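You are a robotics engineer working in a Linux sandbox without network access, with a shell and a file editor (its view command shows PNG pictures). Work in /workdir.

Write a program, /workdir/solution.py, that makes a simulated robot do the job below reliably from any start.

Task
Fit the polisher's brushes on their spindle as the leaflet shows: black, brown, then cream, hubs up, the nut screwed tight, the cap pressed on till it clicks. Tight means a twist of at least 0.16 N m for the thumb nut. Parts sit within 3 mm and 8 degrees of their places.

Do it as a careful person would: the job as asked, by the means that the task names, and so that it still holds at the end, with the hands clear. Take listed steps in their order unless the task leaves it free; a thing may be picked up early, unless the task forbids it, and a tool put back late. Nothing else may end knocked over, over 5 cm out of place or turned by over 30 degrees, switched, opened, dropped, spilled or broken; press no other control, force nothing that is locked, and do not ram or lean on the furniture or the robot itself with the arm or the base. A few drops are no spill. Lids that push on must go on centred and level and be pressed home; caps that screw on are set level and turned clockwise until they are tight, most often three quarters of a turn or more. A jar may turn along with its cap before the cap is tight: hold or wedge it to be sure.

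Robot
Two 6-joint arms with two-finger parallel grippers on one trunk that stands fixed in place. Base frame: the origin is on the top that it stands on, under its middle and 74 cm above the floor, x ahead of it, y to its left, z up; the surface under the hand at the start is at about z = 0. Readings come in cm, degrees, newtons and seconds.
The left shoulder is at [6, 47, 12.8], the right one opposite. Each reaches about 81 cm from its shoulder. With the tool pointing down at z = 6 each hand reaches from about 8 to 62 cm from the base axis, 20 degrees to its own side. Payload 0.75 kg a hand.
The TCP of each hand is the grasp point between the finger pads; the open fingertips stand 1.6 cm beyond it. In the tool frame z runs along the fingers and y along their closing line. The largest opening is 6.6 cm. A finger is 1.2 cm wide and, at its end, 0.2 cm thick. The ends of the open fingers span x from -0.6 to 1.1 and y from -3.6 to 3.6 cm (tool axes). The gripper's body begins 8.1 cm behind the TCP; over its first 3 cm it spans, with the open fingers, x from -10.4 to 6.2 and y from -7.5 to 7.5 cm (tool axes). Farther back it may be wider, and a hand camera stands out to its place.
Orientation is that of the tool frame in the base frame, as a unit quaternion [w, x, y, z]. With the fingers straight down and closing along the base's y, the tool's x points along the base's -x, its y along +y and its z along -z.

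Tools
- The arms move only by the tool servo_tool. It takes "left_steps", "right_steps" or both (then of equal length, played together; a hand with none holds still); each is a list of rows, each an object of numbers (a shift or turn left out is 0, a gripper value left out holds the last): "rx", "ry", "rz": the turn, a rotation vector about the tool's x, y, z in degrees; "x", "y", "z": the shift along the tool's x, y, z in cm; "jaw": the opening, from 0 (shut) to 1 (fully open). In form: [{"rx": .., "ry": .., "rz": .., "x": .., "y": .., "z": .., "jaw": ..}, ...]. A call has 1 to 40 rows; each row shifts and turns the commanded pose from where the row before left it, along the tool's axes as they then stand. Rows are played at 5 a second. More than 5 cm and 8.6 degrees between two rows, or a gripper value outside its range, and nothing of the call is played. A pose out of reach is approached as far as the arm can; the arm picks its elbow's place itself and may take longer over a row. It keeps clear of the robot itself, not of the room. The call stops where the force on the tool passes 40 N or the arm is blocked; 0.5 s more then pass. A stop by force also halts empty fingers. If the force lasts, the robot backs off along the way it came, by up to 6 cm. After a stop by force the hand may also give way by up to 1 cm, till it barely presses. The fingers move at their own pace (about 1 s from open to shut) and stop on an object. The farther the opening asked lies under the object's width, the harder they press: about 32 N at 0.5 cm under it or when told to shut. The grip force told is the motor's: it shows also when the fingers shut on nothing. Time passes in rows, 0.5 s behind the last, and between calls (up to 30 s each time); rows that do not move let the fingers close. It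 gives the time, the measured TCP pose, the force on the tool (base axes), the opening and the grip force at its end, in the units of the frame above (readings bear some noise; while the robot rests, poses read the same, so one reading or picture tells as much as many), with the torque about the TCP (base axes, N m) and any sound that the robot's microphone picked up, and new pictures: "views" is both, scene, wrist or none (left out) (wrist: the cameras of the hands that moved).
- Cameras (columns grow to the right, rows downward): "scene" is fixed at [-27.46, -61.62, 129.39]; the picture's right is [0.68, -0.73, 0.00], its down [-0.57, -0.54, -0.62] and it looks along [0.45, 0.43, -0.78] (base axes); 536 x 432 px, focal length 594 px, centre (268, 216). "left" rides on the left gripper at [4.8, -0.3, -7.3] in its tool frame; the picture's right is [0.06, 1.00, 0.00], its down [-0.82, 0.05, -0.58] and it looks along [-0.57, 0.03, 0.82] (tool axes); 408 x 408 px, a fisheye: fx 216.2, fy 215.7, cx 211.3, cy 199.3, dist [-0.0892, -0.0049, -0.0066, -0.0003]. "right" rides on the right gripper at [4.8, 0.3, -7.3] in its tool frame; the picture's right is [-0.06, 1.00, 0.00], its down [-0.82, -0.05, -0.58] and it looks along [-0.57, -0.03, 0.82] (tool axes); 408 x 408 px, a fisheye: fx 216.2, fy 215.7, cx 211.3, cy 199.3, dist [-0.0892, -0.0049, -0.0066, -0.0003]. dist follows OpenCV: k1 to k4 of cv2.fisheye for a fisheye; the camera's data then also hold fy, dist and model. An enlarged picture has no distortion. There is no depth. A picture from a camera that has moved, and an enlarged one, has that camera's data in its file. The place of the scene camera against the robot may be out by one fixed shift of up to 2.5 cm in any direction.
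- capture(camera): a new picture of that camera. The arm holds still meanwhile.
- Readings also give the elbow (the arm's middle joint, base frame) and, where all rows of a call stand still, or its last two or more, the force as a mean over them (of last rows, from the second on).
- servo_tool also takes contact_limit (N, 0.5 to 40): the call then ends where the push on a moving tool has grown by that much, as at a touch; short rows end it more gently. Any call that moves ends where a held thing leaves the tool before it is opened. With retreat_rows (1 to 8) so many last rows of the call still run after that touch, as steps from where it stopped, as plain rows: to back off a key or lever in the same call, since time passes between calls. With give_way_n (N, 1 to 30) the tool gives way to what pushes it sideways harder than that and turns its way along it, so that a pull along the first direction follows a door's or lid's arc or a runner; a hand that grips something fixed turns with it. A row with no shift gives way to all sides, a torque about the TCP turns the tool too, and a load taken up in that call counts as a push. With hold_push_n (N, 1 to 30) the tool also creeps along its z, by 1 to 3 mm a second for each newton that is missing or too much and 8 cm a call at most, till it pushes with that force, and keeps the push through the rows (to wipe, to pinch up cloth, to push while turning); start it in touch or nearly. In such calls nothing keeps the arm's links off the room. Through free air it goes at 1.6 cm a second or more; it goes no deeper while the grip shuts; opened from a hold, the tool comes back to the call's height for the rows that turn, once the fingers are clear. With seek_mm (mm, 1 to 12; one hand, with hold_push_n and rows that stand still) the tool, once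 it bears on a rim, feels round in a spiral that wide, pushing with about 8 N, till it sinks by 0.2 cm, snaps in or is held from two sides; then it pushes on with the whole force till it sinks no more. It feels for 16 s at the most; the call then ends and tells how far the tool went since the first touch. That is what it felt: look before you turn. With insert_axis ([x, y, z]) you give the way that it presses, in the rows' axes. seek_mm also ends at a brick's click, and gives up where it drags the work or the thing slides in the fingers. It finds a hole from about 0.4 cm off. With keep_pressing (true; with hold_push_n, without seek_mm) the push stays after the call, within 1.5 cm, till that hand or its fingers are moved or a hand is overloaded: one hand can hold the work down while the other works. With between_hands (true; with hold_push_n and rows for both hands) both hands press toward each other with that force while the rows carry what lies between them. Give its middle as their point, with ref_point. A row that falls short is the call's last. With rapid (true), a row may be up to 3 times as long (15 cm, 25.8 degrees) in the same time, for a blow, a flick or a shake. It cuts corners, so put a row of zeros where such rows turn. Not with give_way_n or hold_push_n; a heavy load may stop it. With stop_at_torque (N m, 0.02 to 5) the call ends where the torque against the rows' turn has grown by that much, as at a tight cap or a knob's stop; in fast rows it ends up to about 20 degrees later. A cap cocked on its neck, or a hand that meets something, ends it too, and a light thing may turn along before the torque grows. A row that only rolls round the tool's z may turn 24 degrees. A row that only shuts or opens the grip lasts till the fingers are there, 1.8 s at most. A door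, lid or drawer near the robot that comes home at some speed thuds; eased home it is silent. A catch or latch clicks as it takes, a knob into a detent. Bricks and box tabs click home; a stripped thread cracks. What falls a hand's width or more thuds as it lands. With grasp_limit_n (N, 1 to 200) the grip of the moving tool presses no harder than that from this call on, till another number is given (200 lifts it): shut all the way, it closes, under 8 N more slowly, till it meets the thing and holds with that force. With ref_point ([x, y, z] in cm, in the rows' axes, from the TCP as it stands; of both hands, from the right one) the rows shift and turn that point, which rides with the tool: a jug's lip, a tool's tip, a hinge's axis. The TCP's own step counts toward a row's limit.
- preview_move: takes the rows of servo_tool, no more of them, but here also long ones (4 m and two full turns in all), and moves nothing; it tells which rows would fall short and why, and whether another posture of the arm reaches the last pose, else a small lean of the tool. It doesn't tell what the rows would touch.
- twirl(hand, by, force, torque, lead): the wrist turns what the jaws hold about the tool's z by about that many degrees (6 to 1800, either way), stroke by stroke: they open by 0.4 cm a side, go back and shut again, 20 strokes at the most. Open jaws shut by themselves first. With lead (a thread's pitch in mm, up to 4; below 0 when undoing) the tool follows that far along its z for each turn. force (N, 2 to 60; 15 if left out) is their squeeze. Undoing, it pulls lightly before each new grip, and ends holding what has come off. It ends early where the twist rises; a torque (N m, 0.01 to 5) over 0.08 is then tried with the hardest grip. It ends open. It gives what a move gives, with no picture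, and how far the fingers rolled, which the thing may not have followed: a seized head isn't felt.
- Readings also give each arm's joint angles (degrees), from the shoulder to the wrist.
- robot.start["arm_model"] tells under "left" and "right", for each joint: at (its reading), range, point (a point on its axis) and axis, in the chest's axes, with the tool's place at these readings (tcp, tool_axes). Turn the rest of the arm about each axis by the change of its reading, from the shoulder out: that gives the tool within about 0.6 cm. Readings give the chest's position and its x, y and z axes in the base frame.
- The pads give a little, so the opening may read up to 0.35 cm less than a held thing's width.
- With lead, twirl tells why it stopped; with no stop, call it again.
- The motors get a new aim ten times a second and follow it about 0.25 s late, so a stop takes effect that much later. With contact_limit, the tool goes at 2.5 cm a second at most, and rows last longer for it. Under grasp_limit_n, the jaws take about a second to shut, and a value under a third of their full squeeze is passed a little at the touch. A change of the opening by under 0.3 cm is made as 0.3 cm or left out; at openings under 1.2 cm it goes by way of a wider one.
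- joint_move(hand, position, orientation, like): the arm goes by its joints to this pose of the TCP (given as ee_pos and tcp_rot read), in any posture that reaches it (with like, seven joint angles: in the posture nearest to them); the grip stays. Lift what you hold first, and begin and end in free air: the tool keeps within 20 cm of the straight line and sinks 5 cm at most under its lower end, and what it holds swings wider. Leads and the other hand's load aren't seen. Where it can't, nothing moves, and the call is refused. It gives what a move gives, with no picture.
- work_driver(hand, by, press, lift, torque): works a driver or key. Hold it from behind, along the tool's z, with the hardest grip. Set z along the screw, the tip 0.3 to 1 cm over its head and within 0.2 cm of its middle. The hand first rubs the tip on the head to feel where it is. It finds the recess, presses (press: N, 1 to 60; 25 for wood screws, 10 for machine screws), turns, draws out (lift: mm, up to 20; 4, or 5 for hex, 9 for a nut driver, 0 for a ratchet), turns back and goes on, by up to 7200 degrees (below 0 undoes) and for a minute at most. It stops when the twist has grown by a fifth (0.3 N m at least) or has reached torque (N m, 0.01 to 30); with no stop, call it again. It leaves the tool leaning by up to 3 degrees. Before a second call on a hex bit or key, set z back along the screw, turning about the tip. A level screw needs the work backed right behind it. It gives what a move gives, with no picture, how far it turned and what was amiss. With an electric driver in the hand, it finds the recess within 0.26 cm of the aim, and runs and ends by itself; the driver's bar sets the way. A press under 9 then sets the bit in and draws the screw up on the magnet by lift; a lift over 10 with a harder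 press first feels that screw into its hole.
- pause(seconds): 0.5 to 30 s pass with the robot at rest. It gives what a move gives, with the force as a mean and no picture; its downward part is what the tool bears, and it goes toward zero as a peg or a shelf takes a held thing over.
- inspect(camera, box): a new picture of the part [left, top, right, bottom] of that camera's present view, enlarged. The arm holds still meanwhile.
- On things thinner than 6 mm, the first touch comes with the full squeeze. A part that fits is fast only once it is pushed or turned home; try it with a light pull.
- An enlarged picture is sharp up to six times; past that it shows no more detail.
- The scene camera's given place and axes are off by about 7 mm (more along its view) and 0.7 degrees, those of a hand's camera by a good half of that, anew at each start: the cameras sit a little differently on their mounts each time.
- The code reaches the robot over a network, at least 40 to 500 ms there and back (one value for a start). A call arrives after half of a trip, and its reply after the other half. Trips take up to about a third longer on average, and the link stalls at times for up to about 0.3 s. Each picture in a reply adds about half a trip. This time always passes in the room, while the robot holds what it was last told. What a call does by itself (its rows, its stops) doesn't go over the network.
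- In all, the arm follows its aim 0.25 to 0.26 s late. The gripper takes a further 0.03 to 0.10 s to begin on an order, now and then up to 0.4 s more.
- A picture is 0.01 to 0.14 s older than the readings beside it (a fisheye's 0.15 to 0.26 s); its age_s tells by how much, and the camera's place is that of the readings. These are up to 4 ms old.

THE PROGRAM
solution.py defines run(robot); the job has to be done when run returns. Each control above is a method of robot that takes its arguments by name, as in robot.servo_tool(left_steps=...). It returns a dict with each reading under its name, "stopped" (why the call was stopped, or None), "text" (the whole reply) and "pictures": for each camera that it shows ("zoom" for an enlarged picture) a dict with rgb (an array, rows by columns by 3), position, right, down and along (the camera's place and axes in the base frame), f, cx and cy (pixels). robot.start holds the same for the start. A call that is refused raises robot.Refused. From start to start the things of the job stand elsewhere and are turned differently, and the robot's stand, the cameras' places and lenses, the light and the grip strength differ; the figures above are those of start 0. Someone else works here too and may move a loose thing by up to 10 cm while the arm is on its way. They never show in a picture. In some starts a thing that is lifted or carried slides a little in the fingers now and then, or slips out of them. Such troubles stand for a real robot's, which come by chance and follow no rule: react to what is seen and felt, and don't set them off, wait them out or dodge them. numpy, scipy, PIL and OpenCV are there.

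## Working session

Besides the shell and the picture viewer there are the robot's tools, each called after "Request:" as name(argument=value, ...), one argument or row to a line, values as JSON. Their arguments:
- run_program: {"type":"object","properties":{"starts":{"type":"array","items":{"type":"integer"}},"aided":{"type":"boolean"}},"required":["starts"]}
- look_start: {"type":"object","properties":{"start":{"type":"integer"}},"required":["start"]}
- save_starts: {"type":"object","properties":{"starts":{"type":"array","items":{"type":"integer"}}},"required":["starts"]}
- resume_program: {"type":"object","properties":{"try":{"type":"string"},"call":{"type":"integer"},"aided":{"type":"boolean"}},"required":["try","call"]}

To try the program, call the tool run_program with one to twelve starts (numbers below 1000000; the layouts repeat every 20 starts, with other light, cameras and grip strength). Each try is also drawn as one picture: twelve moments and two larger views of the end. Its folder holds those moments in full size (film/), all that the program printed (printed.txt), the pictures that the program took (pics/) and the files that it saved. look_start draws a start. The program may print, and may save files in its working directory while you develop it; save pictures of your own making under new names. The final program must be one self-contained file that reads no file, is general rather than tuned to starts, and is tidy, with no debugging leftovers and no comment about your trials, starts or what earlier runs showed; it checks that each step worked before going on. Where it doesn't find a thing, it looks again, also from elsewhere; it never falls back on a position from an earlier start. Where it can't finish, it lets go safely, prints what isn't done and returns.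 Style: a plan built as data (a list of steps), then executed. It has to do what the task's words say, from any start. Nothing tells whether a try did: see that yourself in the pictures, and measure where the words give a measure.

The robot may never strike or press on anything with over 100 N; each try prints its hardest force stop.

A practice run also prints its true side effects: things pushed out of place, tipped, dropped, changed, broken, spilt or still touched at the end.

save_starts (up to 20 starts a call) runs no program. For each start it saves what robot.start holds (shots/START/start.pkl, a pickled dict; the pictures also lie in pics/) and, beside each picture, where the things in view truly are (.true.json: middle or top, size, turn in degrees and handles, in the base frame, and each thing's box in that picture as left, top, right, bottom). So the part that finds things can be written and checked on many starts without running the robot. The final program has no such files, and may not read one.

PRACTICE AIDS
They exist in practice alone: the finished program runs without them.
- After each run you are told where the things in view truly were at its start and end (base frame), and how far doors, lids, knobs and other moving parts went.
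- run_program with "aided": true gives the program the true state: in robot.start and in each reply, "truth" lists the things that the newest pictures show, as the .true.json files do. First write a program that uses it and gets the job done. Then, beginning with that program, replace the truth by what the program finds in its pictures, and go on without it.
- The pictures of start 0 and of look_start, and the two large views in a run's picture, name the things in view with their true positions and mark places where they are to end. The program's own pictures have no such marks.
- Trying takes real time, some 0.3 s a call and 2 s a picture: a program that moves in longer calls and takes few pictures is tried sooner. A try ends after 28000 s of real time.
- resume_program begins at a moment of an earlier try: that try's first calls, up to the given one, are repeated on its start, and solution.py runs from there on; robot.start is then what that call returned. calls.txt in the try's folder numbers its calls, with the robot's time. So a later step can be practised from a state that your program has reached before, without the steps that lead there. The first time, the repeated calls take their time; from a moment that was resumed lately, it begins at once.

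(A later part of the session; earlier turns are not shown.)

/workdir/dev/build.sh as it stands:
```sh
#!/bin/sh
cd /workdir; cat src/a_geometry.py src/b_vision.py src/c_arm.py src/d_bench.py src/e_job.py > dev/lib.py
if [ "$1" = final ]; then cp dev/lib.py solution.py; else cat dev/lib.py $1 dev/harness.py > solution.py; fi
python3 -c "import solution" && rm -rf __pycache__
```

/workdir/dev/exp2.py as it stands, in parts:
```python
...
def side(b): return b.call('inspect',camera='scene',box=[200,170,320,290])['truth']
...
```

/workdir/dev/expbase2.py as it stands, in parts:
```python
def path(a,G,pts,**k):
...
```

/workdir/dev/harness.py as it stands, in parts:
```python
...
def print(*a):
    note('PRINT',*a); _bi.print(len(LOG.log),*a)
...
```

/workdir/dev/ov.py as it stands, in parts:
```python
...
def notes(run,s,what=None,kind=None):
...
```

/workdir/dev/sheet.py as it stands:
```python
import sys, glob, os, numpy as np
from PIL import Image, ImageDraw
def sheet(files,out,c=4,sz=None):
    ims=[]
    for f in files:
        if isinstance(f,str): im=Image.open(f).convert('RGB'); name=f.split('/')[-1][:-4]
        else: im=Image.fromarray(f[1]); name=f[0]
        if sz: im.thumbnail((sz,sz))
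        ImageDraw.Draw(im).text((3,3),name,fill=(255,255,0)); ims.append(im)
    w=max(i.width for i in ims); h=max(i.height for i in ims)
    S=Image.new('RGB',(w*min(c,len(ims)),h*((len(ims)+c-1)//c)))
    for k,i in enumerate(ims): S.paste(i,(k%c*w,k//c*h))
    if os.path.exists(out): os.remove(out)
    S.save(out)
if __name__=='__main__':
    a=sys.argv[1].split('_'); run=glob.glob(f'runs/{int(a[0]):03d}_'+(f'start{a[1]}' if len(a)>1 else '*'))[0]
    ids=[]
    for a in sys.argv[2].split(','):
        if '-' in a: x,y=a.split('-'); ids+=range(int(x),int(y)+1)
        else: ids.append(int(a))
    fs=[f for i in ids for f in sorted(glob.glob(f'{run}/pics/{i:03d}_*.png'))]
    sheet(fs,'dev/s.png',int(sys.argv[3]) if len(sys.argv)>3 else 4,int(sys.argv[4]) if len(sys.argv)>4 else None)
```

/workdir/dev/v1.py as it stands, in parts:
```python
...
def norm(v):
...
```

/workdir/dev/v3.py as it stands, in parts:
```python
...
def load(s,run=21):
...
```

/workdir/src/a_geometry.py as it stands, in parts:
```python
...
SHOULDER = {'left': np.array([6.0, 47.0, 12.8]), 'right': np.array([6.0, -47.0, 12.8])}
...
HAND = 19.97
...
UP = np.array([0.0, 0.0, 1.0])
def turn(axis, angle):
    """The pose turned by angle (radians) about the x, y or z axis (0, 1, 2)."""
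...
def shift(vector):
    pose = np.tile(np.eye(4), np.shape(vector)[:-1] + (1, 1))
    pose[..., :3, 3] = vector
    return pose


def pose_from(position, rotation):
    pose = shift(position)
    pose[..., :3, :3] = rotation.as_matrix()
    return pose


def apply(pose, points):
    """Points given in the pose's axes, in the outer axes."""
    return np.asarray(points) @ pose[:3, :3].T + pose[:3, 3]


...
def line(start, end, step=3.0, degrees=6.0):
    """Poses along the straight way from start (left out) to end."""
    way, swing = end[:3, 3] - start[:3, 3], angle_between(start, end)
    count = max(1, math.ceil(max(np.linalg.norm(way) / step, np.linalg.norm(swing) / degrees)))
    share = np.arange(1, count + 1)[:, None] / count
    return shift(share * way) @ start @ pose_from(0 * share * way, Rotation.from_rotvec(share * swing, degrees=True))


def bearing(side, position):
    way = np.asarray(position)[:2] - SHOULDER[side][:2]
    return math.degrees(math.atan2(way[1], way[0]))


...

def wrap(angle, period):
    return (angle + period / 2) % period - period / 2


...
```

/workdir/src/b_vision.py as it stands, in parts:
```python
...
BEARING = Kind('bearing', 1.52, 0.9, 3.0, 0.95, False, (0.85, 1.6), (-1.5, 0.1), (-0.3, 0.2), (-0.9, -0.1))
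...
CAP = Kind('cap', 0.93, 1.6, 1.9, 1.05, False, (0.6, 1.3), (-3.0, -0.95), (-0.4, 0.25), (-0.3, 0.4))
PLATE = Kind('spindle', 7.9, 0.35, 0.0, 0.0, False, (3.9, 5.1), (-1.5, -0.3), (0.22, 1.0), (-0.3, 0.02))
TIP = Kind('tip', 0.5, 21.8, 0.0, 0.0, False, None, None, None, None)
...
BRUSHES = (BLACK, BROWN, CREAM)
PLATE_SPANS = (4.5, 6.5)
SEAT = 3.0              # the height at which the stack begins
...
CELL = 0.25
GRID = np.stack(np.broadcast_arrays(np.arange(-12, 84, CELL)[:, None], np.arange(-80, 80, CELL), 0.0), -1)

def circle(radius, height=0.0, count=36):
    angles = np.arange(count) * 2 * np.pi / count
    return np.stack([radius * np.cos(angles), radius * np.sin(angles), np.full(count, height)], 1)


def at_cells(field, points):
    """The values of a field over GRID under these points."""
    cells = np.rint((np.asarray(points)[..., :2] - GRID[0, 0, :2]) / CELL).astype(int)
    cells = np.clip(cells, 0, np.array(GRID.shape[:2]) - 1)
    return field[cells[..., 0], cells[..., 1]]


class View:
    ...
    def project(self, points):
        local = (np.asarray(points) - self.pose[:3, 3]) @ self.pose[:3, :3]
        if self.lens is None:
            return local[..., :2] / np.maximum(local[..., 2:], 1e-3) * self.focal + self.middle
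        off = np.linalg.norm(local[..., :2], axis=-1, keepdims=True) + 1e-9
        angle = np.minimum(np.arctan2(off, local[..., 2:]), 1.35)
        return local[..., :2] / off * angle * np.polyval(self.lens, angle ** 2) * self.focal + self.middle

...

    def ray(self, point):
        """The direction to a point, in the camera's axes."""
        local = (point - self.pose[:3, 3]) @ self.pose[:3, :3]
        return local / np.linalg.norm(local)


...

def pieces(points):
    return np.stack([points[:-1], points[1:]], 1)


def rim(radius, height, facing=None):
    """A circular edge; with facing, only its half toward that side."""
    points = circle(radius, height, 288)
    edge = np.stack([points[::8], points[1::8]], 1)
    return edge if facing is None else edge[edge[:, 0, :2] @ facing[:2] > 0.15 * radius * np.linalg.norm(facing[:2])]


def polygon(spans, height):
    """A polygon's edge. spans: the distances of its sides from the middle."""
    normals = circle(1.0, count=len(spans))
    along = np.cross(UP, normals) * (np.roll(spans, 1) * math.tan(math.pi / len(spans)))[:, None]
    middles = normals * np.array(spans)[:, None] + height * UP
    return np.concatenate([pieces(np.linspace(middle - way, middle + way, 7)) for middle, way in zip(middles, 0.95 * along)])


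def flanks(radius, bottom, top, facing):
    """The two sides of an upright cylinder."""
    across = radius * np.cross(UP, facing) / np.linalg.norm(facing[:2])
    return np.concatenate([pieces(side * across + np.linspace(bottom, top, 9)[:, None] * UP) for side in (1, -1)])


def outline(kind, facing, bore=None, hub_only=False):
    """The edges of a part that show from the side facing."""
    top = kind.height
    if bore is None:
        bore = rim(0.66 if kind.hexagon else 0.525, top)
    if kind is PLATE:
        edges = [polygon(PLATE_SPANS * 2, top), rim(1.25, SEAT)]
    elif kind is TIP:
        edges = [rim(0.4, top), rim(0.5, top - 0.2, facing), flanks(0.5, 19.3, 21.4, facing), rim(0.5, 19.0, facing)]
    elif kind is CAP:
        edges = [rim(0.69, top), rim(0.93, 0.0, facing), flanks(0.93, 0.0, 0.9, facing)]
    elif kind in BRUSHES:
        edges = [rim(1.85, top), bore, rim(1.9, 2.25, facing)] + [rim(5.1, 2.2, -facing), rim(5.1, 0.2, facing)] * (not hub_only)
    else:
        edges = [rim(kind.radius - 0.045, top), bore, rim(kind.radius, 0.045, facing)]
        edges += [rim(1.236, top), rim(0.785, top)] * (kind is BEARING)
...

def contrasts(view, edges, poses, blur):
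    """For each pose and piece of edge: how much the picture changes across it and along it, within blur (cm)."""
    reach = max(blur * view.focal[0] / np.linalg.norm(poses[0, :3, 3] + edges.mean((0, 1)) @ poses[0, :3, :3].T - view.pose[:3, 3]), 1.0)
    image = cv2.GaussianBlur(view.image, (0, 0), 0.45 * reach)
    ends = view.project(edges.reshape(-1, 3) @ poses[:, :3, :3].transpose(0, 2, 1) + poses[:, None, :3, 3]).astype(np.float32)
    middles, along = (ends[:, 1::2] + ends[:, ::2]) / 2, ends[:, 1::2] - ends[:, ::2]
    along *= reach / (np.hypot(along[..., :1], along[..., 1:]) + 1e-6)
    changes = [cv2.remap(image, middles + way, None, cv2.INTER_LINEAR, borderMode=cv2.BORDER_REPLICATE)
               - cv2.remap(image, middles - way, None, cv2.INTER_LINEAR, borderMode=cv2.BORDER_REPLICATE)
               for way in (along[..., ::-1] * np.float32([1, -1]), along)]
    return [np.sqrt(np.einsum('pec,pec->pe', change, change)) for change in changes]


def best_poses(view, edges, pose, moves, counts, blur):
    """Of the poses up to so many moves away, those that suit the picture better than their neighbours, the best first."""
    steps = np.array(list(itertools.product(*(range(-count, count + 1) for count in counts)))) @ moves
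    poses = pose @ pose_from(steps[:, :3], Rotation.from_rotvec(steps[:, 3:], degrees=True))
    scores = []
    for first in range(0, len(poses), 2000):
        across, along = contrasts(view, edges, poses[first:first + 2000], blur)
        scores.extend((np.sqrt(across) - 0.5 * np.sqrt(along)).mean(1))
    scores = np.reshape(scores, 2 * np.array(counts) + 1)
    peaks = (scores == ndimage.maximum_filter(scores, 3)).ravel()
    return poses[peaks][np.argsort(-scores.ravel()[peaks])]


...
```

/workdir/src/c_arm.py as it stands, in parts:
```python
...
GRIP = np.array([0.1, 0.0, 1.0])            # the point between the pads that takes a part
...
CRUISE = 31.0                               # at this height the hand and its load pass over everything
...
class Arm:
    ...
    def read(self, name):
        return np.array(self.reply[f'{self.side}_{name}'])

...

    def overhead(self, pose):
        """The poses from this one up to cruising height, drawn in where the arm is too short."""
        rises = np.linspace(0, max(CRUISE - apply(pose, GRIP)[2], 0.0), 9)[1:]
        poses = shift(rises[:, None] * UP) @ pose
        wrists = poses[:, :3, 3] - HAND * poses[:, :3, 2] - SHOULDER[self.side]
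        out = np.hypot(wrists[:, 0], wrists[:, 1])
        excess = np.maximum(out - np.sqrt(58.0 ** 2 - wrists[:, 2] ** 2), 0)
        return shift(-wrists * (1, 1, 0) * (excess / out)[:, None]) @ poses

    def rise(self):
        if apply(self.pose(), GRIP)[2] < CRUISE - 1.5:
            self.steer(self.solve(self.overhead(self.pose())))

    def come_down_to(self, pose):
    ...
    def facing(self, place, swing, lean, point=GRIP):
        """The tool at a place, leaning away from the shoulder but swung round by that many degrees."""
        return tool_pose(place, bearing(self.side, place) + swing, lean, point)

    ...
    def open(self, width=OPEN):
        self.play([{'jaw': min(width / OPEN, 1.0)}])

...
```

```bash
cd /workdir && awk '/does not go over/{f=1} /pick thumb/{if(f)exit} f' runs/024_start3/notes.txt | grep -v settle | cut -c1-150 | head -16; for s in 10 11 18; do echo == $s; awk '/pick bearing/{f=1} /push/{if(f)exit} f' runs/024_start$s/notes.txt | grep "sink" | cut -c1-150; done; echo; awk '/pick thumb/{f=1} /height thumb/{if(f)exit} f' runs/024_start13/notes.txt | grep "sink\|held" | cut -c1-150;  grep -B8 -A8 "passed its limit" runs/024_start16/notes.txt | cut -c1-170
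```

```text
[511] PRINT the bearing does not go over the tip: trying again
[512] put bearing left [48. 46.  0.]
[515]   held bearing d [-0.05 -0.03 -0.04] at [45.75 46.85  7.43] tilt 0.3 yaw 0.1 q 0.8 ([46.2, 46.6, 8.0], -22.0, 1)
[525]   height bearing 18.5 -> 17.56 q 0.06 ([48.5, 45.7, 0.5], -22.0, 0)
[526]   height bearing 19.35 -> 17.17 q 0.17 ([48.5, 45.7, 0.5], -22.0, 0)
[527] pick bearing left [48. 46.  0.] lean 30 swing -16
[532]   close bearing [48. 46.  0.] -> [48.02 45.94 -0.2 ] q 0.81 ([48.5, 45.7, 0.5], -22.0, 0)
[536]   take 2.86 33.5 in tool [0.17 0.   0.99] [-0.2 -1.2  4.8]
[541]   held bearing d [ 0.06 -0.02  0.04] at [35.4  11.22 23.65] tilt 0.6 yaw 26.2 q 0.77 ([35.6, 11.0, 24.1], -56.0, 1)
[551]   sink 21.2 0.0 [0. 0.] False [ 0.02  0.06 21.31] [-0.9  1.6  7.3]
[553]   held bearing d [-0.04  0.02  0.03] at [35.66 11.18 21.97] tilt 0.4 yaw 26.1 q 0.76 ([35.9, 11.0, 22.4], -57.0, 0)
[563]   sink 21.2 0.0 [0. 0.] True [-0.11 -0.04 21.18] [-4.   3.8  7.9]
[564]   held bearing d [ 0.05 -0.03 -0.03] at [35.56 11.19 21.14] tilt 0.2 yaw 26.1 q 0.76 ([35.8, 11.0, 21.6], -57.0, 0)
[568]   sink 18.55 0 [0 0] False [ 0.06 -0.   19.77] [ 1.7 -3.1 14.5]
[568]     relax [35.61 11.08 20.71] swing 0 [ 1.7 -3.1 14.5] [0.1  0.05 0.03]
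[572]   height bearing 18.5 -> 19.59 q 0.25 ([35.8, 11.0, 20.2], -57.0, 0)
== 10
[393]   sink 21.2 0.0 [0. 0.] False [-0.04  0.   21.23] [-2.9 -4.4 14.8]
[401]   sink 21.2 0.0 [0. 0.] False [ 0.25  0.02 21.91] [-0.9  1.1 13.2]
[409]   sink 21.2 0.0 [0.15 0.  ] False [ 0.22  0.01 21.86] [-0.5 -0.9 13.9]
[422]   sink 21.2 0.0 [-0.15  0.  ] False [ 0.08 -0.03 21.9 ] [-0.3 -0.5 10.9]
[434]   sink 21.2 0.0 [0.   0.15] False [ 0.14  0.08 21.89] [-0.1  0.3 12.7]
[442]   sink 21.2 0.0 [ 0.   -0.15] False [ 0.16 -0.17 21.84] [ 1.1  2.1 13.3]
[451]   sink 21.2 0.0 [0.3 0. ] False [ 0.48  0.07 21.91] [ 0.8  0.8 10.4]
[463]   sink 21.2 0.0 [-0.3  0. ] True [-0.21  0.04 21.02] [ 0.7 -0.7  1.2]
[468]   sink 18.55 0 [0 0] False [-0.23  0.05 18.85] [-10.6 -14.7  10.5]
== 11
[384]   sink 21.2 0.0 [0. 0.] False [ 0.05 -0.01 21.3 ] [-2.4  3.5 11.3]
[396]   sink 21.2 0.0 [0. 0.] False [ 0.06  0.01 21.36] [-1.   1.2 12.6]
[407]   sink 21.2 0.0 [0.15 0.  ] False [ 0.2  -0.02 21.85] [-3.8  2.  13. ]
[420]   sink 21.2 0.0 [-0.15  0.  ] False [-0.06 -0.02 21.23] [-0.5 -0.4 11.2]
[432]   sink 21.2 0.0 [0.   0.15] False [ 0.17  0.12 21.81] [ 0.1 -0.1 12.7]
[441]   sink 21.2 0.0 [ 0.   -0.15] True [-0.04 -0.09 20.88] [-0.9  1.7  6.5]
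[446]   sink 18.55 0 [0 0] False [ 0.05 -0.02 20.31] [-4.6  5.7  8.4]
== 18
[417]   sink 21.2 0.0 [0. 0.] False [ 0.21  0.13 21.86] [ 1.3 -0.4 13.3]
[423]   sink 21.2 0.0 [0. 0.] True [ 0.02  0.03 21.1 ] [-2.6  3.   6.4]
[443]   sink 18.55 0 [0 0] False [ 0.06 -0.02 18.65] [-3.4  4.4 16.7]

[379]   held thumb nut d [-0.27  0.21  0.11] at [42.13 61.2   6.44] tilt 0.6 yaw 50.9 q 0.83 ([42.4, 61.4, 6.9], 67.0, 1)
[401]   held thumb nut d [ 0.02  0.09 -0.  ] at [30.16  5.83 23.63] tilt 0.5 yaw 58.2 q 0.8 ([30.8, 6.1, 24.3], 6.0, 0)
[409]   sink 21.2 0.0 [0. 0.] False [ 0.25  0.1  21.83] [ 3.2 -1.6 10.1]
[411]   held thumb nut d [ 0.01 -0.03  0.  ] at [30.16  5.73 22.48] tilt 0.8 yaw 57.8 q 0.81 ([30.8, 6.0, 23.1], 6.0, 1)
[418]   sink 21.2 0.0 [0. 0.] False [ 0.13 -0.02 21.84] [ 1.3 -0.6 10.9]
[420]   held thumb nut d [0.03 0.02 0.02] at [30.22  5.78 22.32] tilt 0.4 yaw 57.7 q 0.8 ([30.8, 6.0, 23.0], 6.0, 1)
[431]   sink 21.2 0.0 [0.15 0.  ] False [ 0.2   0.04 21.87] [-1.1  2.  10. ]
[433]   held thumb nut d [-0.02 -0.   -0.03] at [30.31  5.57 22.36] tilt 0.1 yaw 58.1 q 0.81 ([30.9, 5.8, 23.0], 6.0, 0)
[440]   sink 21.2 0.0 [-0.15  0.  ] True [-0.1  -0.01 21.  ] [ 2.4 -2.8  2.2]
[441]   held thumb nut d [0.01 0.01 0.05] at [30.18  5.81 21.06] tilt 0.1 yaw 57.9 q 0.81 ([30.8, 6.1, 21.7], 6.0, 0)
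[447]   sink 19.95 0 [0 0] False [ 0.01  0.01 19.98] [-1.2  0.5 13.3]
[455]     settle 0.37
[457]     push 8 [35.14 -8.99 19.45] [3.6 5.1 9.5]
[458]     push 12 [35.12 -9.   19.43] [-1.3 -3.2 12.8]
[459]     push 16 [35.09 -9.05 19.39] [ 5.1  5.4 16.2]
[460]     push 20 [35.09 -9.06 19.35] [-1.7 -3.7 19.4]
[461]     push 24 [35.06 -9.05 19.16] [ 4.6  4.9 23.5]
[462]     push 28 [35.07 -9.07 19.04] [ 6.7  5.  25.9]
[463]     push 32 [35.07 -9.07 18.86] [ 5.4  5.  28.1]
[464]    ! servo_tool stopped in row 2 (right hand): the force on the tool passed its limit at 40 N (the readings are from after the stop); the commanded pose is now the 
[464]     relax [35.38 -8.67 19.64] swing 1 [-1.8 -1.1  2.3] [ 0.07 -0.03  0.02]
[469]   height bearing 18.0 -> 17.91 q 0.67 ([35.8, -9.0, 18.4], -174.0, 0)
[470] pick thumb nut right [ 32. -80.   0.] lean 30 swing -16
[475]   close thumb nut [ 32. -80.   0.] -> [ 32.13 -80.04   0.11] q 0.7 ([32.5, -79.9, 0.7], 85.0, 0)
[477]     settle 0.08
[478]     settle 0.1
[479]   take 3.3 32.9 in tool [ 0.13 -0.    1.01] [ 0.6 -0.7  2.4]
[484]   held thumb nut d [-0.03 -0.28  0.06] at [35.23 -9.26 23.65] tilt 0.2 yaw 0.2 q 0.82 ([35.8, -9.2, 24.3], -155.0, 0)
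```

```bash
cd /workdir && python3 - <<'E'
import sys; sys.path.insert(0,'dev')
import pickle
from sheet import sheet
st,log,N=pickle.load(open('runs/024_start15/log.pkl','rb'))
ims=[r['pictures']['left']['rgb'] for nm,k,r in log if nm=='capture' and k['camera']=='left'][:4]
st,log,N=pickle.load(open('runs/023_start5/log.pkl','rb'))
ims+=[r['pictures']['left']['rgb'] for nm,k,r in log[214:] if nm=='capture' and k['camera']=='left'][:4]
sheet([('',i) for i in ims],'dev/s.png',4,408)
E
```

```text
(no output)
```

View /workdir/dev/s.png

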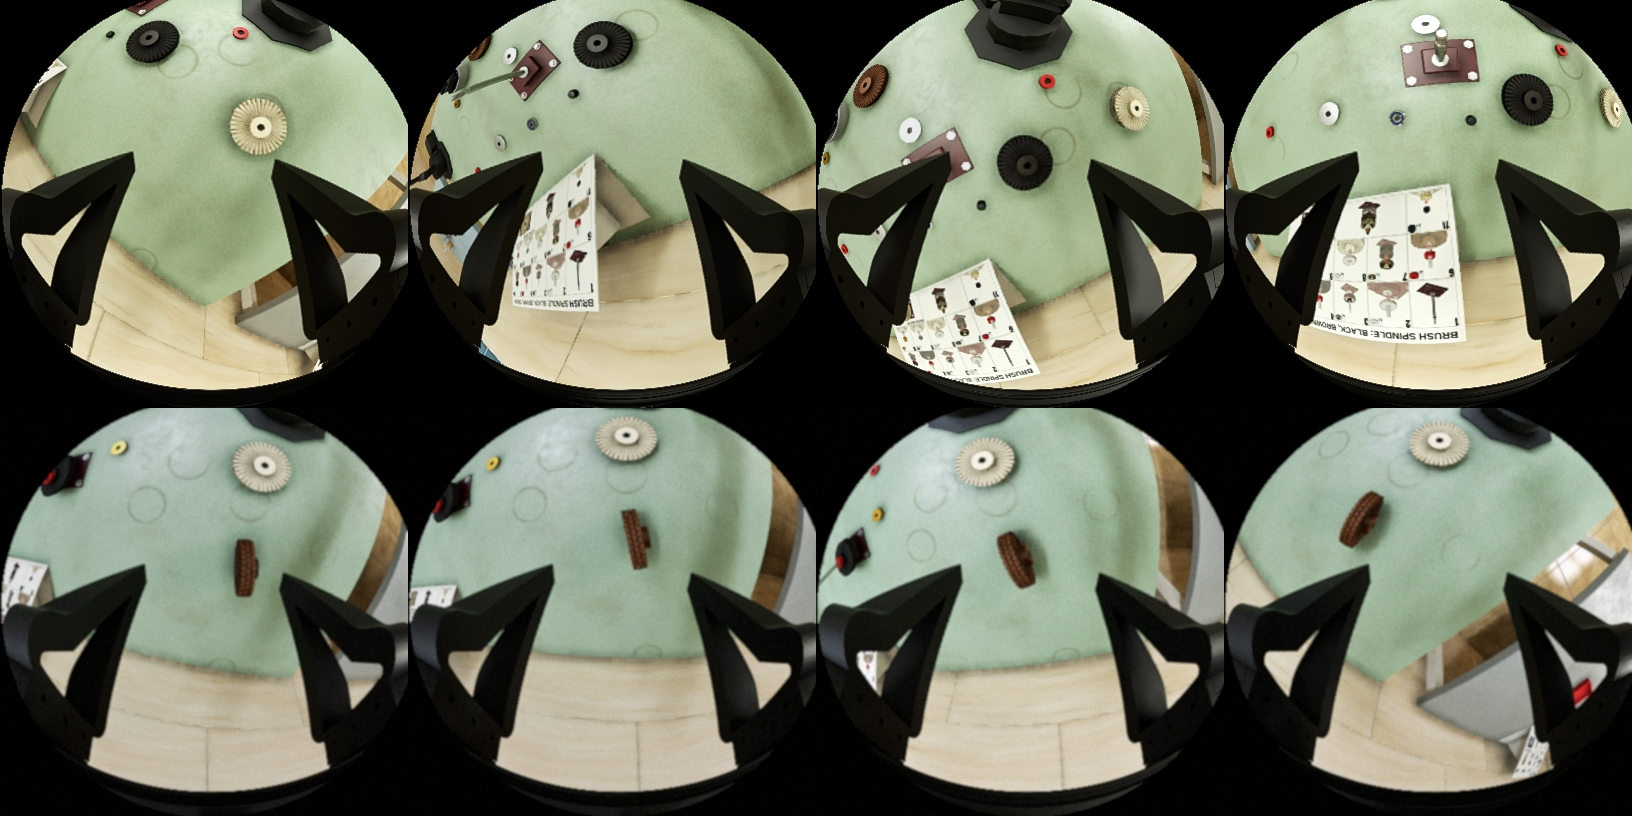

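```bash
cd /workdir && cp -r src bak/src3 && python3 - <<'E'
def sub(f,a,b):
    s=open(f).read(); assert s.count(a)==1,(f,a,s.count(a)); open(f,'w').write(s.replace(a,b))
def between(f,a,b,new):
    s=open(f).read(); i=s.index(a); j=s.index(b,i) if b else len(s); open(f,'w').write(s[:i]+new+s[j:])
G='src/a_geometry.py'; V='src/b_vision.py'; A='src/c_arm.py'
sub(G,'''def wrap(angle, period):''','''def tilt_of(pose):
    return math.degrees(math.acos(np.clip(pose[2, 2], -1, 1)))


def slant_of(held):
    """The tool's lean at which a part that has this pose in its axes would be upright."""
    return math.degrees(math.atan2(-held[0, 2], -held[2, 2]))


def wrap(angle, period):''')
sub(V,"np.arange(-80, 80, CELL)","np.arange(-88, 88, CELL)")
sub(V,'''def at_cells(''','''def drums(kind):
    """A part as cylinders on its axis, each as (radius, bottom, top)."""
    return [(5.1, 0.15, 2.2), (1.9, 2.2, kind.height)] if kind in BRUSHES else [(kind.radius, 0.0, kind.height)]


def hull(kind, margin=0.0):
    return np.vstack([circle(radius + margin, end, 16) for radius, *ends in drums(kind) for end in ends])


def at_cells(''')
sub(V,'''    def ray(self, point):''','''    def blank(self, mask, points):
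        """Clears a mask over the picture where the body that these points enclose shows."""
        cv2.fillConvexPoly(mask, cv2.convexHull(self.project(points).astype(np.int32)), 0)

    def ray(self, point):''')
between(V,"def pieces(points):","def contrasts(",'''def pieces(points):
    return np.stack([points[:-1], points[1:]], 1)


def rim(radius, height, facing=None):
    """A circular edge; with facing, only its half toward that side."""
    points = circle(radius, height, 288)
    edge = np.stack([points[::8], points[1::8]], 1)
    return edge if facing is None else edge[edge[:, 0, :2] @ facing[:2] > 0.15 * radius * np.linalg.norm(facing[:2])]


def polygon(spans, height):
    """A polygon's edge. spans: the distances of its sides from the middle."""
    normals = circle(1.0, count=len(spans))
    along = np.cross(UP, normals) * (np.roll(spans, 1) * math.tan(math.pi / len(spans)))[:, None]
    middles = normals * np.array(spans)[:, None] + height * UP
    return np.concatenate([pieces(np.linspace(middle - way, middle + way, 7)) for middle, way in zip(middles, 0.95 * along)])


def flanks(radius, bottom, top, facing, count=8):
    """The two sides of an upright cylinder."""
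    across = radius * np.cross(UP, facing) / np.linalg.norm(facing[:2])
    return np.concatenate([pieces(side * across + np.linspace(bottom, top, count + 1)[:, None] * UP) for side in (1, -1)])


def outline(kind, eye, bore=None, hub_only=False):
    """The edges of a part that show from the eye, which is given in the part's axes."""
    top = kind.height
    if kind is PLATE:
        return np.concatenate([polygon(PLATE_SPANS * 2, top), rim(1.25, SEAT)])
    if kind is TIP:
        return np.concatenate([rim(0.4, top), rim(0.5, top - 0.2, eye), flanks(0.5, 19.3, 21.4, eye), rim(0.5, 19.0, eye)])
    if kind is CAP:
        edges = [rim(0.69, top), rim(kind.radius, 0.0), flanks(kind.radius, 0.0, 0.9, eye), rim(0.525, 0.0)]
    else:
        face = top if eye[2] > top / 2 else drums(kind)[0][1]
        edges = [rim(0.66 if kind.hexagon else 0.525, face) if bore is None else bore]
        edges += [rim(1.236, face), rim(0.785, face)] * (kind is BEARING)
        for radius, bottom, end in drums(kind)[-1 if hub_only else 0:]:
            edges += [rim(radius - 0.045, end), rim(radius, bottom + 0.045)]
            edges += [flanks(radius, bottom, end, eye, 4)] * bool(abs(eye[2]) < 0.4 * np.linalg.norm(eye[:2]))
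    edges = np.concatenate(edges)
    ways = eye - edges[:, :1]
    probes = edges[:, :1] + np.geomspace(0.15, 10.0, 24)[:, None] * ways / np.linalg.norm(ways, axis=-1, keepdims=True)
    hidden = [(np.hypot(probes[..., 0], probes[..., 1]) < radius - 0.01) & (bottom < probes[..., 2]) & (probes[..., 2] < end)
              for radius, bottom, end in drums(kind)]
    return edges[~np.any(hidden, (0, 2))]


''')
between(V,"def best_poses(",None,'''def best_poses(looks, pose, moves, counts, blur):
    """Of the poses up to so many moves away, those that suit the pictures better than their neighbours, the best first."""
    steps = np.array(list(itertools.product(*(range(-count, count + 1) for count in counts)))) @ moves
    poses = pose @ pose_from(steps[:, :3], Rotation.from_rotvec(steps[:, 3:], degrees=True))
    scores = np.zeros(len(poses))
    for (view, edges), first in itertools.product(looks, range(0, len(poses), 2000)):
        across, along = contrasts(view, edges, poses[first:first + 2000], blur)
        scores[first:first + 2000] += (np.sqrt(across) - 0.5 * np.sqrt(along)).mean(1)
    peaks = scores == ndimage.maximum_filter(scores.reshape(2 * np.array(counts) + 1), 3).ravel()
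    return poses[peaks][np.argsort(-scores[peaks])]


def fit(looks, pose, moves, blur, counts=None, tries=1):
    """Moves the pose till the edges lie on those in the pictures. Gives that pose, and how well they do (0 to 1).

    looks: pairs of a view and the edges that it should show.
    moves: shifts and turns (degrees) in the pose's axes, each worth about blur (cm) in the picture.
    counts: how many of each to try at first, either way. tries: how many of the best to follow up.
    """
    view, edges = looks[0]
    pixel = np.linalg.norm(apply(pose, edges.mean((0, 1))) - view.pose[:3, 3]) / view.focal[0]
    moves, near, results = np.array(moves), [2 if len(moves) < 4 else 1] * len(moves), []
    for pose in best_poses(looks, pose, moves, counts or near, blur)[:tries]:
        share = 0.7
        while share * blur > (0.1 if len(looks) == 1 else 1.5) * pixel:
            pose = best_poses(looks, pose, share * moves, near, share * blur)[0]
            share *= 0.7
        across, along = np.hstack([np.vstack(contrasts(*look, pose[None], 2 * pixel)) for look in looks])
        results.append((pose, np.mean((across - along) / (across + along + 0.03))))
    return max(results, key=lambda result: result[1])


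def look_of(view, kind, pose, **options):
    return view, outline(kind, eye_of(view, pose), **options)


def eye_of(view, pose):
    return apply(inv(pose), view.pose[:3, 3])


def level_moves(pose, size):
    return size * np.hstack([pose[:2, :3], np.zeros((2, 3))])


def moves_toward(eye, kind, size):
    """Steps across and along the line of sight from a part's top to the eye, each worth size in the picture."""
    along = eye - kind.height * UP
    across = np.cross(UP, along) / np.linalg.norm(along[:2])
    steps = [across, np.cross(along, across) / np.linalg.norm(along), 1.4 * along / kind.grip]
    return size * np.hstack([steps, np.zeros((3, 3))])


def swing_move(axis, height, angle):
    """A turn (radians) about an axis that crosses the part's own at this height."""
    return np.r_[np.cross(height * UP, angle * axis), np.degrees(angle * axis)]


def fit_standing(view, kind, place):
    """The pose of a part that stands on the table near place."""
    eye = view.pose[:3, 3]
    pose = shift((eye + (place + UP - eye) * (eye[2] - min(kind.height, 2.4) / 2) / (eye[2] - 1)) * (1, 1, 0))
    blur, looks = 0.15 + 0.06 * kind.radius, [look_of(view, kind, pose)]
    if kind is PLATE:
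        return fit(looks, pose, [*level_moves(pose, blur), 5 * np.eye(6)[5]], blur, (2, 2, 18), 3)[0]
    return fit(looks, pose, level_moves(pose, blur), blur)[0]


def fit_close(view, kind, pose):
    """The pose of a part from a close view and a guess, its height included, and how well it fits."""
    looks = [look_of(view, kind, pose, hub_only=True)]
    pose = fit(looks, pose, level_moves(pose, 0.08), 0.08, (12, 12), 3)[0]
    return fit(looks, pose, moves_toward(eye_of(view, pose), kind, 0.02), 0.04)


def fit_tip(view, place, reach):
    """Where the spindle's tip shows, at most reach from above place, and how well it fits."""
    count, pose = round(reach / 0.06), shift(place)
    pose, quality = fit([look_of(view, TIP, pose)], pose, level_moves(pose, 0.06), 0.06, (count, count), 12)
    return apply(pose, TIP.height * UP), quality


def fit_held(view, kind, pose, closing):
    """The pose of a part in the fingers, from a guess, and how well it fits. It may have swung about their closing line."""
    def moves(size):
        return [*moves_toward(eye_of(view, pose), kind, size), swing_move(closing @ pose[:3, :3], kind.height, 2 * size / kind.grip)]

    bore, turns = None, []
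    pose = fit([look_of(view, kind, pose, hub_only=True)], pose, moves(0.08), 0.08, (2, 12, 1, round(3.5 * kind.grip)), 6)[0]
    if kind.hexagon:
        bore, turns = polygon([0.625] * 6, kind.height), [1.5 * np.eye(6)[5]]
        pose = fit([(view, bore)], pose, [4 * np.eye(6)[5]], 0.04, (8,))[0]
    return fit([look_of(view, kind, pose, bore=bore, hub_only=True)], pose, moves(0.02) + turns, 0.03)


def fit_height(view, kind, place, lowest, highest):
    """The height at which a part's foot shows on the spindle at place, and how well it fits."""
    pose = shift(place + (lowest + highest) / 2 * UP)
    eye = eye_of(view, pose)
    edges, across = outline(kind, eye, hub_only=True), moves_toward(eye, kind, 1.0)[0]
    behind_shaft = (edges[:, 0, :2] @ eye[:2] < 0) & (abs(edges[:, 0] @ across[:3]) < 0.8)
    pose, quality = fit([(view, edges[~behind_shaft])], pose, [0.06 * across, 0.08 * np.eye(6)[2]], 0.06,
                        (3, math.ceil((highest - lowest) / 0.16)), 4)
    return pose[2, 3], quality


def fit_fallen(views, kind, place, reach):
    """The pose of a part that has come to rest any way up within reach of place, and how well it fits."""
    def refined(pose, moves, *options):
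        pose = fit([look_of(view, kind, pose) for view in views], pose, moves, blur, *options)[0]
        return pose, np.mean([fit([look_of(view, kind, pose)], pose, moves_toward(eye_of(view, pose), kind, 0.04)[:2], 0.06)[1]
                              for view in views])

    blur, results = 0.12 + 0.03 * kind.radius, []
    rests = [(0, 0)] + [(heading, 90) for heading in range(0, 360 if kind in ONE_WAY_UP else 180, 15)]
    for heading, tilt in rests + [(0, 180)] * (kind in ONE_WAY_UP):
        pose = turn(2, math.radians(heading)) @ turn(1, math.radians(tilt)) @ shift(-kind.height / 2 * UP)
        pose = shift(place - apply(pose, hull(kind))[:, 2].min() * UP) @ pose
        results.append(refined(pose, level_moves(pose, blur), [math.ceil(reach / blur)] * 2, 2))
    swings = [swing_move(axis, kind.height / 2, blur / kind.radius) for axis in np.eye(3)[:2]]
    results.sort(key=lambda result: -result[1])
    return max([results[0]] + [refined(pose, [*blur * np.eye(6)[:3], *swings], (2, 2, 2, 3, 3)) for pose, _ in results[:4]],
               key=lambda result: result[1])
''')
sub(V,"PLATE_SPANS = (4.5, 6.5)","ONE_WAY_UP = (*BRUSHES, CAP)\nPLATE_SPANS = (4.5, 6.5)")
between(A,"    def overhead(","    def rise(",'''    def overhead(self, pose):
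        """The poses from this one up to cruising height: drawn in where the arm is too short, and not leaning back."""
        grip, shares = apply(pose, GRIP), np.linspace(0, 1, 9)[1:]
        outward = shift(grip) @ turn(2, math.radians(bearing(self.side, grip)))
        local = inv(outward) @ pose
        back = max(math.atan2(-local[0, 2], -local[2, 2]), 0.0)
        poses = shift(shares[:, None] * max(CRUISE - grip[2], 0.0) * UP) @ outward @ turn(1, -shares * back) @ local
        wrists = poses[:, :3, 3] - HAND * poses[:, :3, 2] - SHOULDER[self.side]
        out = np.hypot(wrists[:, 0], wrists[:, 1])
        excess = np.maximum(out - np.sqrt(58.0 ** 2 - wrists[:, 2] ** 2), 0)
        return shift(-wrists * (1, 1, 0) * (excess / out)[:, None]) @ poses

''')
E
cat > dev/m7.py <<'E'
# re-fit stored notes with the present library and compare with what was found then
exec(open('dev/ov.py').read().split("if __name__=='__main__':\n    ims")[0])
R={}
for s in eval(sys.argv[2]):
    for n in notes(int(sys.argv[1]),s,['held','close','height']):
        v,k,w=n['view'],n['k'],n['what']
        if w=='held': P,q=fit_held(v,k,n['guess'],n['closing']); d=(P-n['res'])[:3,3]
        if w=='close': P,q=fit_close(v,k,shift(n['guess']) if n['guess'].ndim==1 else n['guess']); d=(P-n['res'])[:3,3]
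        if w=='height': h,q=fit_height(v,k,n['guess'],n['lo'],n['hi']); d=np.array([0,0,h-n['res']])
        if n['q']>.3: R.setdefault((w,k.name),[]).append([q,n['q'],np.linalg.norm(d),d[2]])
for k,v in sorted(R.items()):
    v=np.array(v); print(k,len(v),'minq',v[:,:2].min(0),'med',np.median(v,0),'maxd',v[:,2].max().round(2))
E
sh dev/build.sh; time python3 dev/m7.py 24 "(0,10,13,14,16,18)"
```

```text
('close', 'bearing') 7 minq [0.72 0.73] med [0.78 0.78 0.01 0.  ] maxd 0.02
('close', 'black brush') 7 minq [0.41 0.4 ] med [ 0.5   0.51  0.03 -0.02] maxd 0.04
('close', 'brown brush') 9 minq [0.44 0.44] med [ 0.54  0.54  0.02 -0.01] maxd 0.04
('close', 'cap') 9 minq [0.75 0.75] med [0.77 0.78 0.01 0.  ] maxd 0.03
('close', 'cream brush') 10 minq [0.49 0.47] med [ 0.51  0.51  0.01 -0.01] maxd 0.03
('close', 'flange') 13 minq [0.58 0.59] med [0.67 0.68 0.01 0.  ] maxd 0.07
('close', 'spacer') 16 minq [0.66 0.66] med [ 0.69  0.69  0.02 -0.  ] maxd 0.04
('close', 'thumb nut') 9 minq [0.69 0.7 ] med [ 0.74  0.74  0.01 -0.  ] maxd 0.03
('height', 'bearing') 18 minq [0.56 0.56] med [0.63 0.63 0.   0.  ] maxd 0.01
('height', 'black brush') 6 minq [0.43 0.41] med [0.51 0.51 0.   0.  ] maxd 0.01
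('height', 'brown brush') 6 minq [0.37 0.36] med [0.46 0.46 0.01 0.01] maxd 0.03
('height', 'cap') 6 minq [0.65 0.64] med [0.72 0.71 0.   0.  ] maxd 0.0
('height', 'cream brush') 6 minq [0.39 0.37] med [0.42 0.43 0.01 0.01] maxd 0.03
('height', 'flange') 12 minq [0.45 0.45] med [0.59 0.59 0.   0.  ] maxd 0.0
('height', 'spacer') 12 minq [0.56 0.55] med [0.62 0.61 0.   0.  ] maxd 0.02
('height', 'thumb nut') 6 minq [0.64 0.64] med [0.66 0.65 0.   0.  ] maxd 0.0
('held', 'bearing') 21 minq [0.56 0.56] med [0.72 0.72 0.   0.  ] maxd 0.02
('held', 'black brush') 12 minq [0.45 0.46] med [ 0.56  0.57  0.03 -0.  ] maxd 0.09
('held', 'brown brush') 15 minq [0.51 0.54] med [ 0.61  0.61  0.01 -0.  ] maxd 0.21
('held', 'cap') 14 minq [0.51 0.51] med [0.59 0.59 0.   0.  ] maxd 0.02
('held', 'cream brush') 14 minq [0.54 0.54] med [ 0.63  0.62  0.02 -0.01] maxd 0.04
('held', 'flange') 25 minq [0.62 0.62] med [0.7 0.7 0.  0. ] maxd 0.02
('held', 'spacer') 28 minq [0.7  0.73] med [0.77 0.77 0.   0.  ] maxd 0.04
('held', 'thumb nut') 18 minq [0.75 0.74] med [0.81 0.81 0.   0.  ] maxd 0.02
real	0m46.807s
user	0m47.572s
sys	0m1.616s
```

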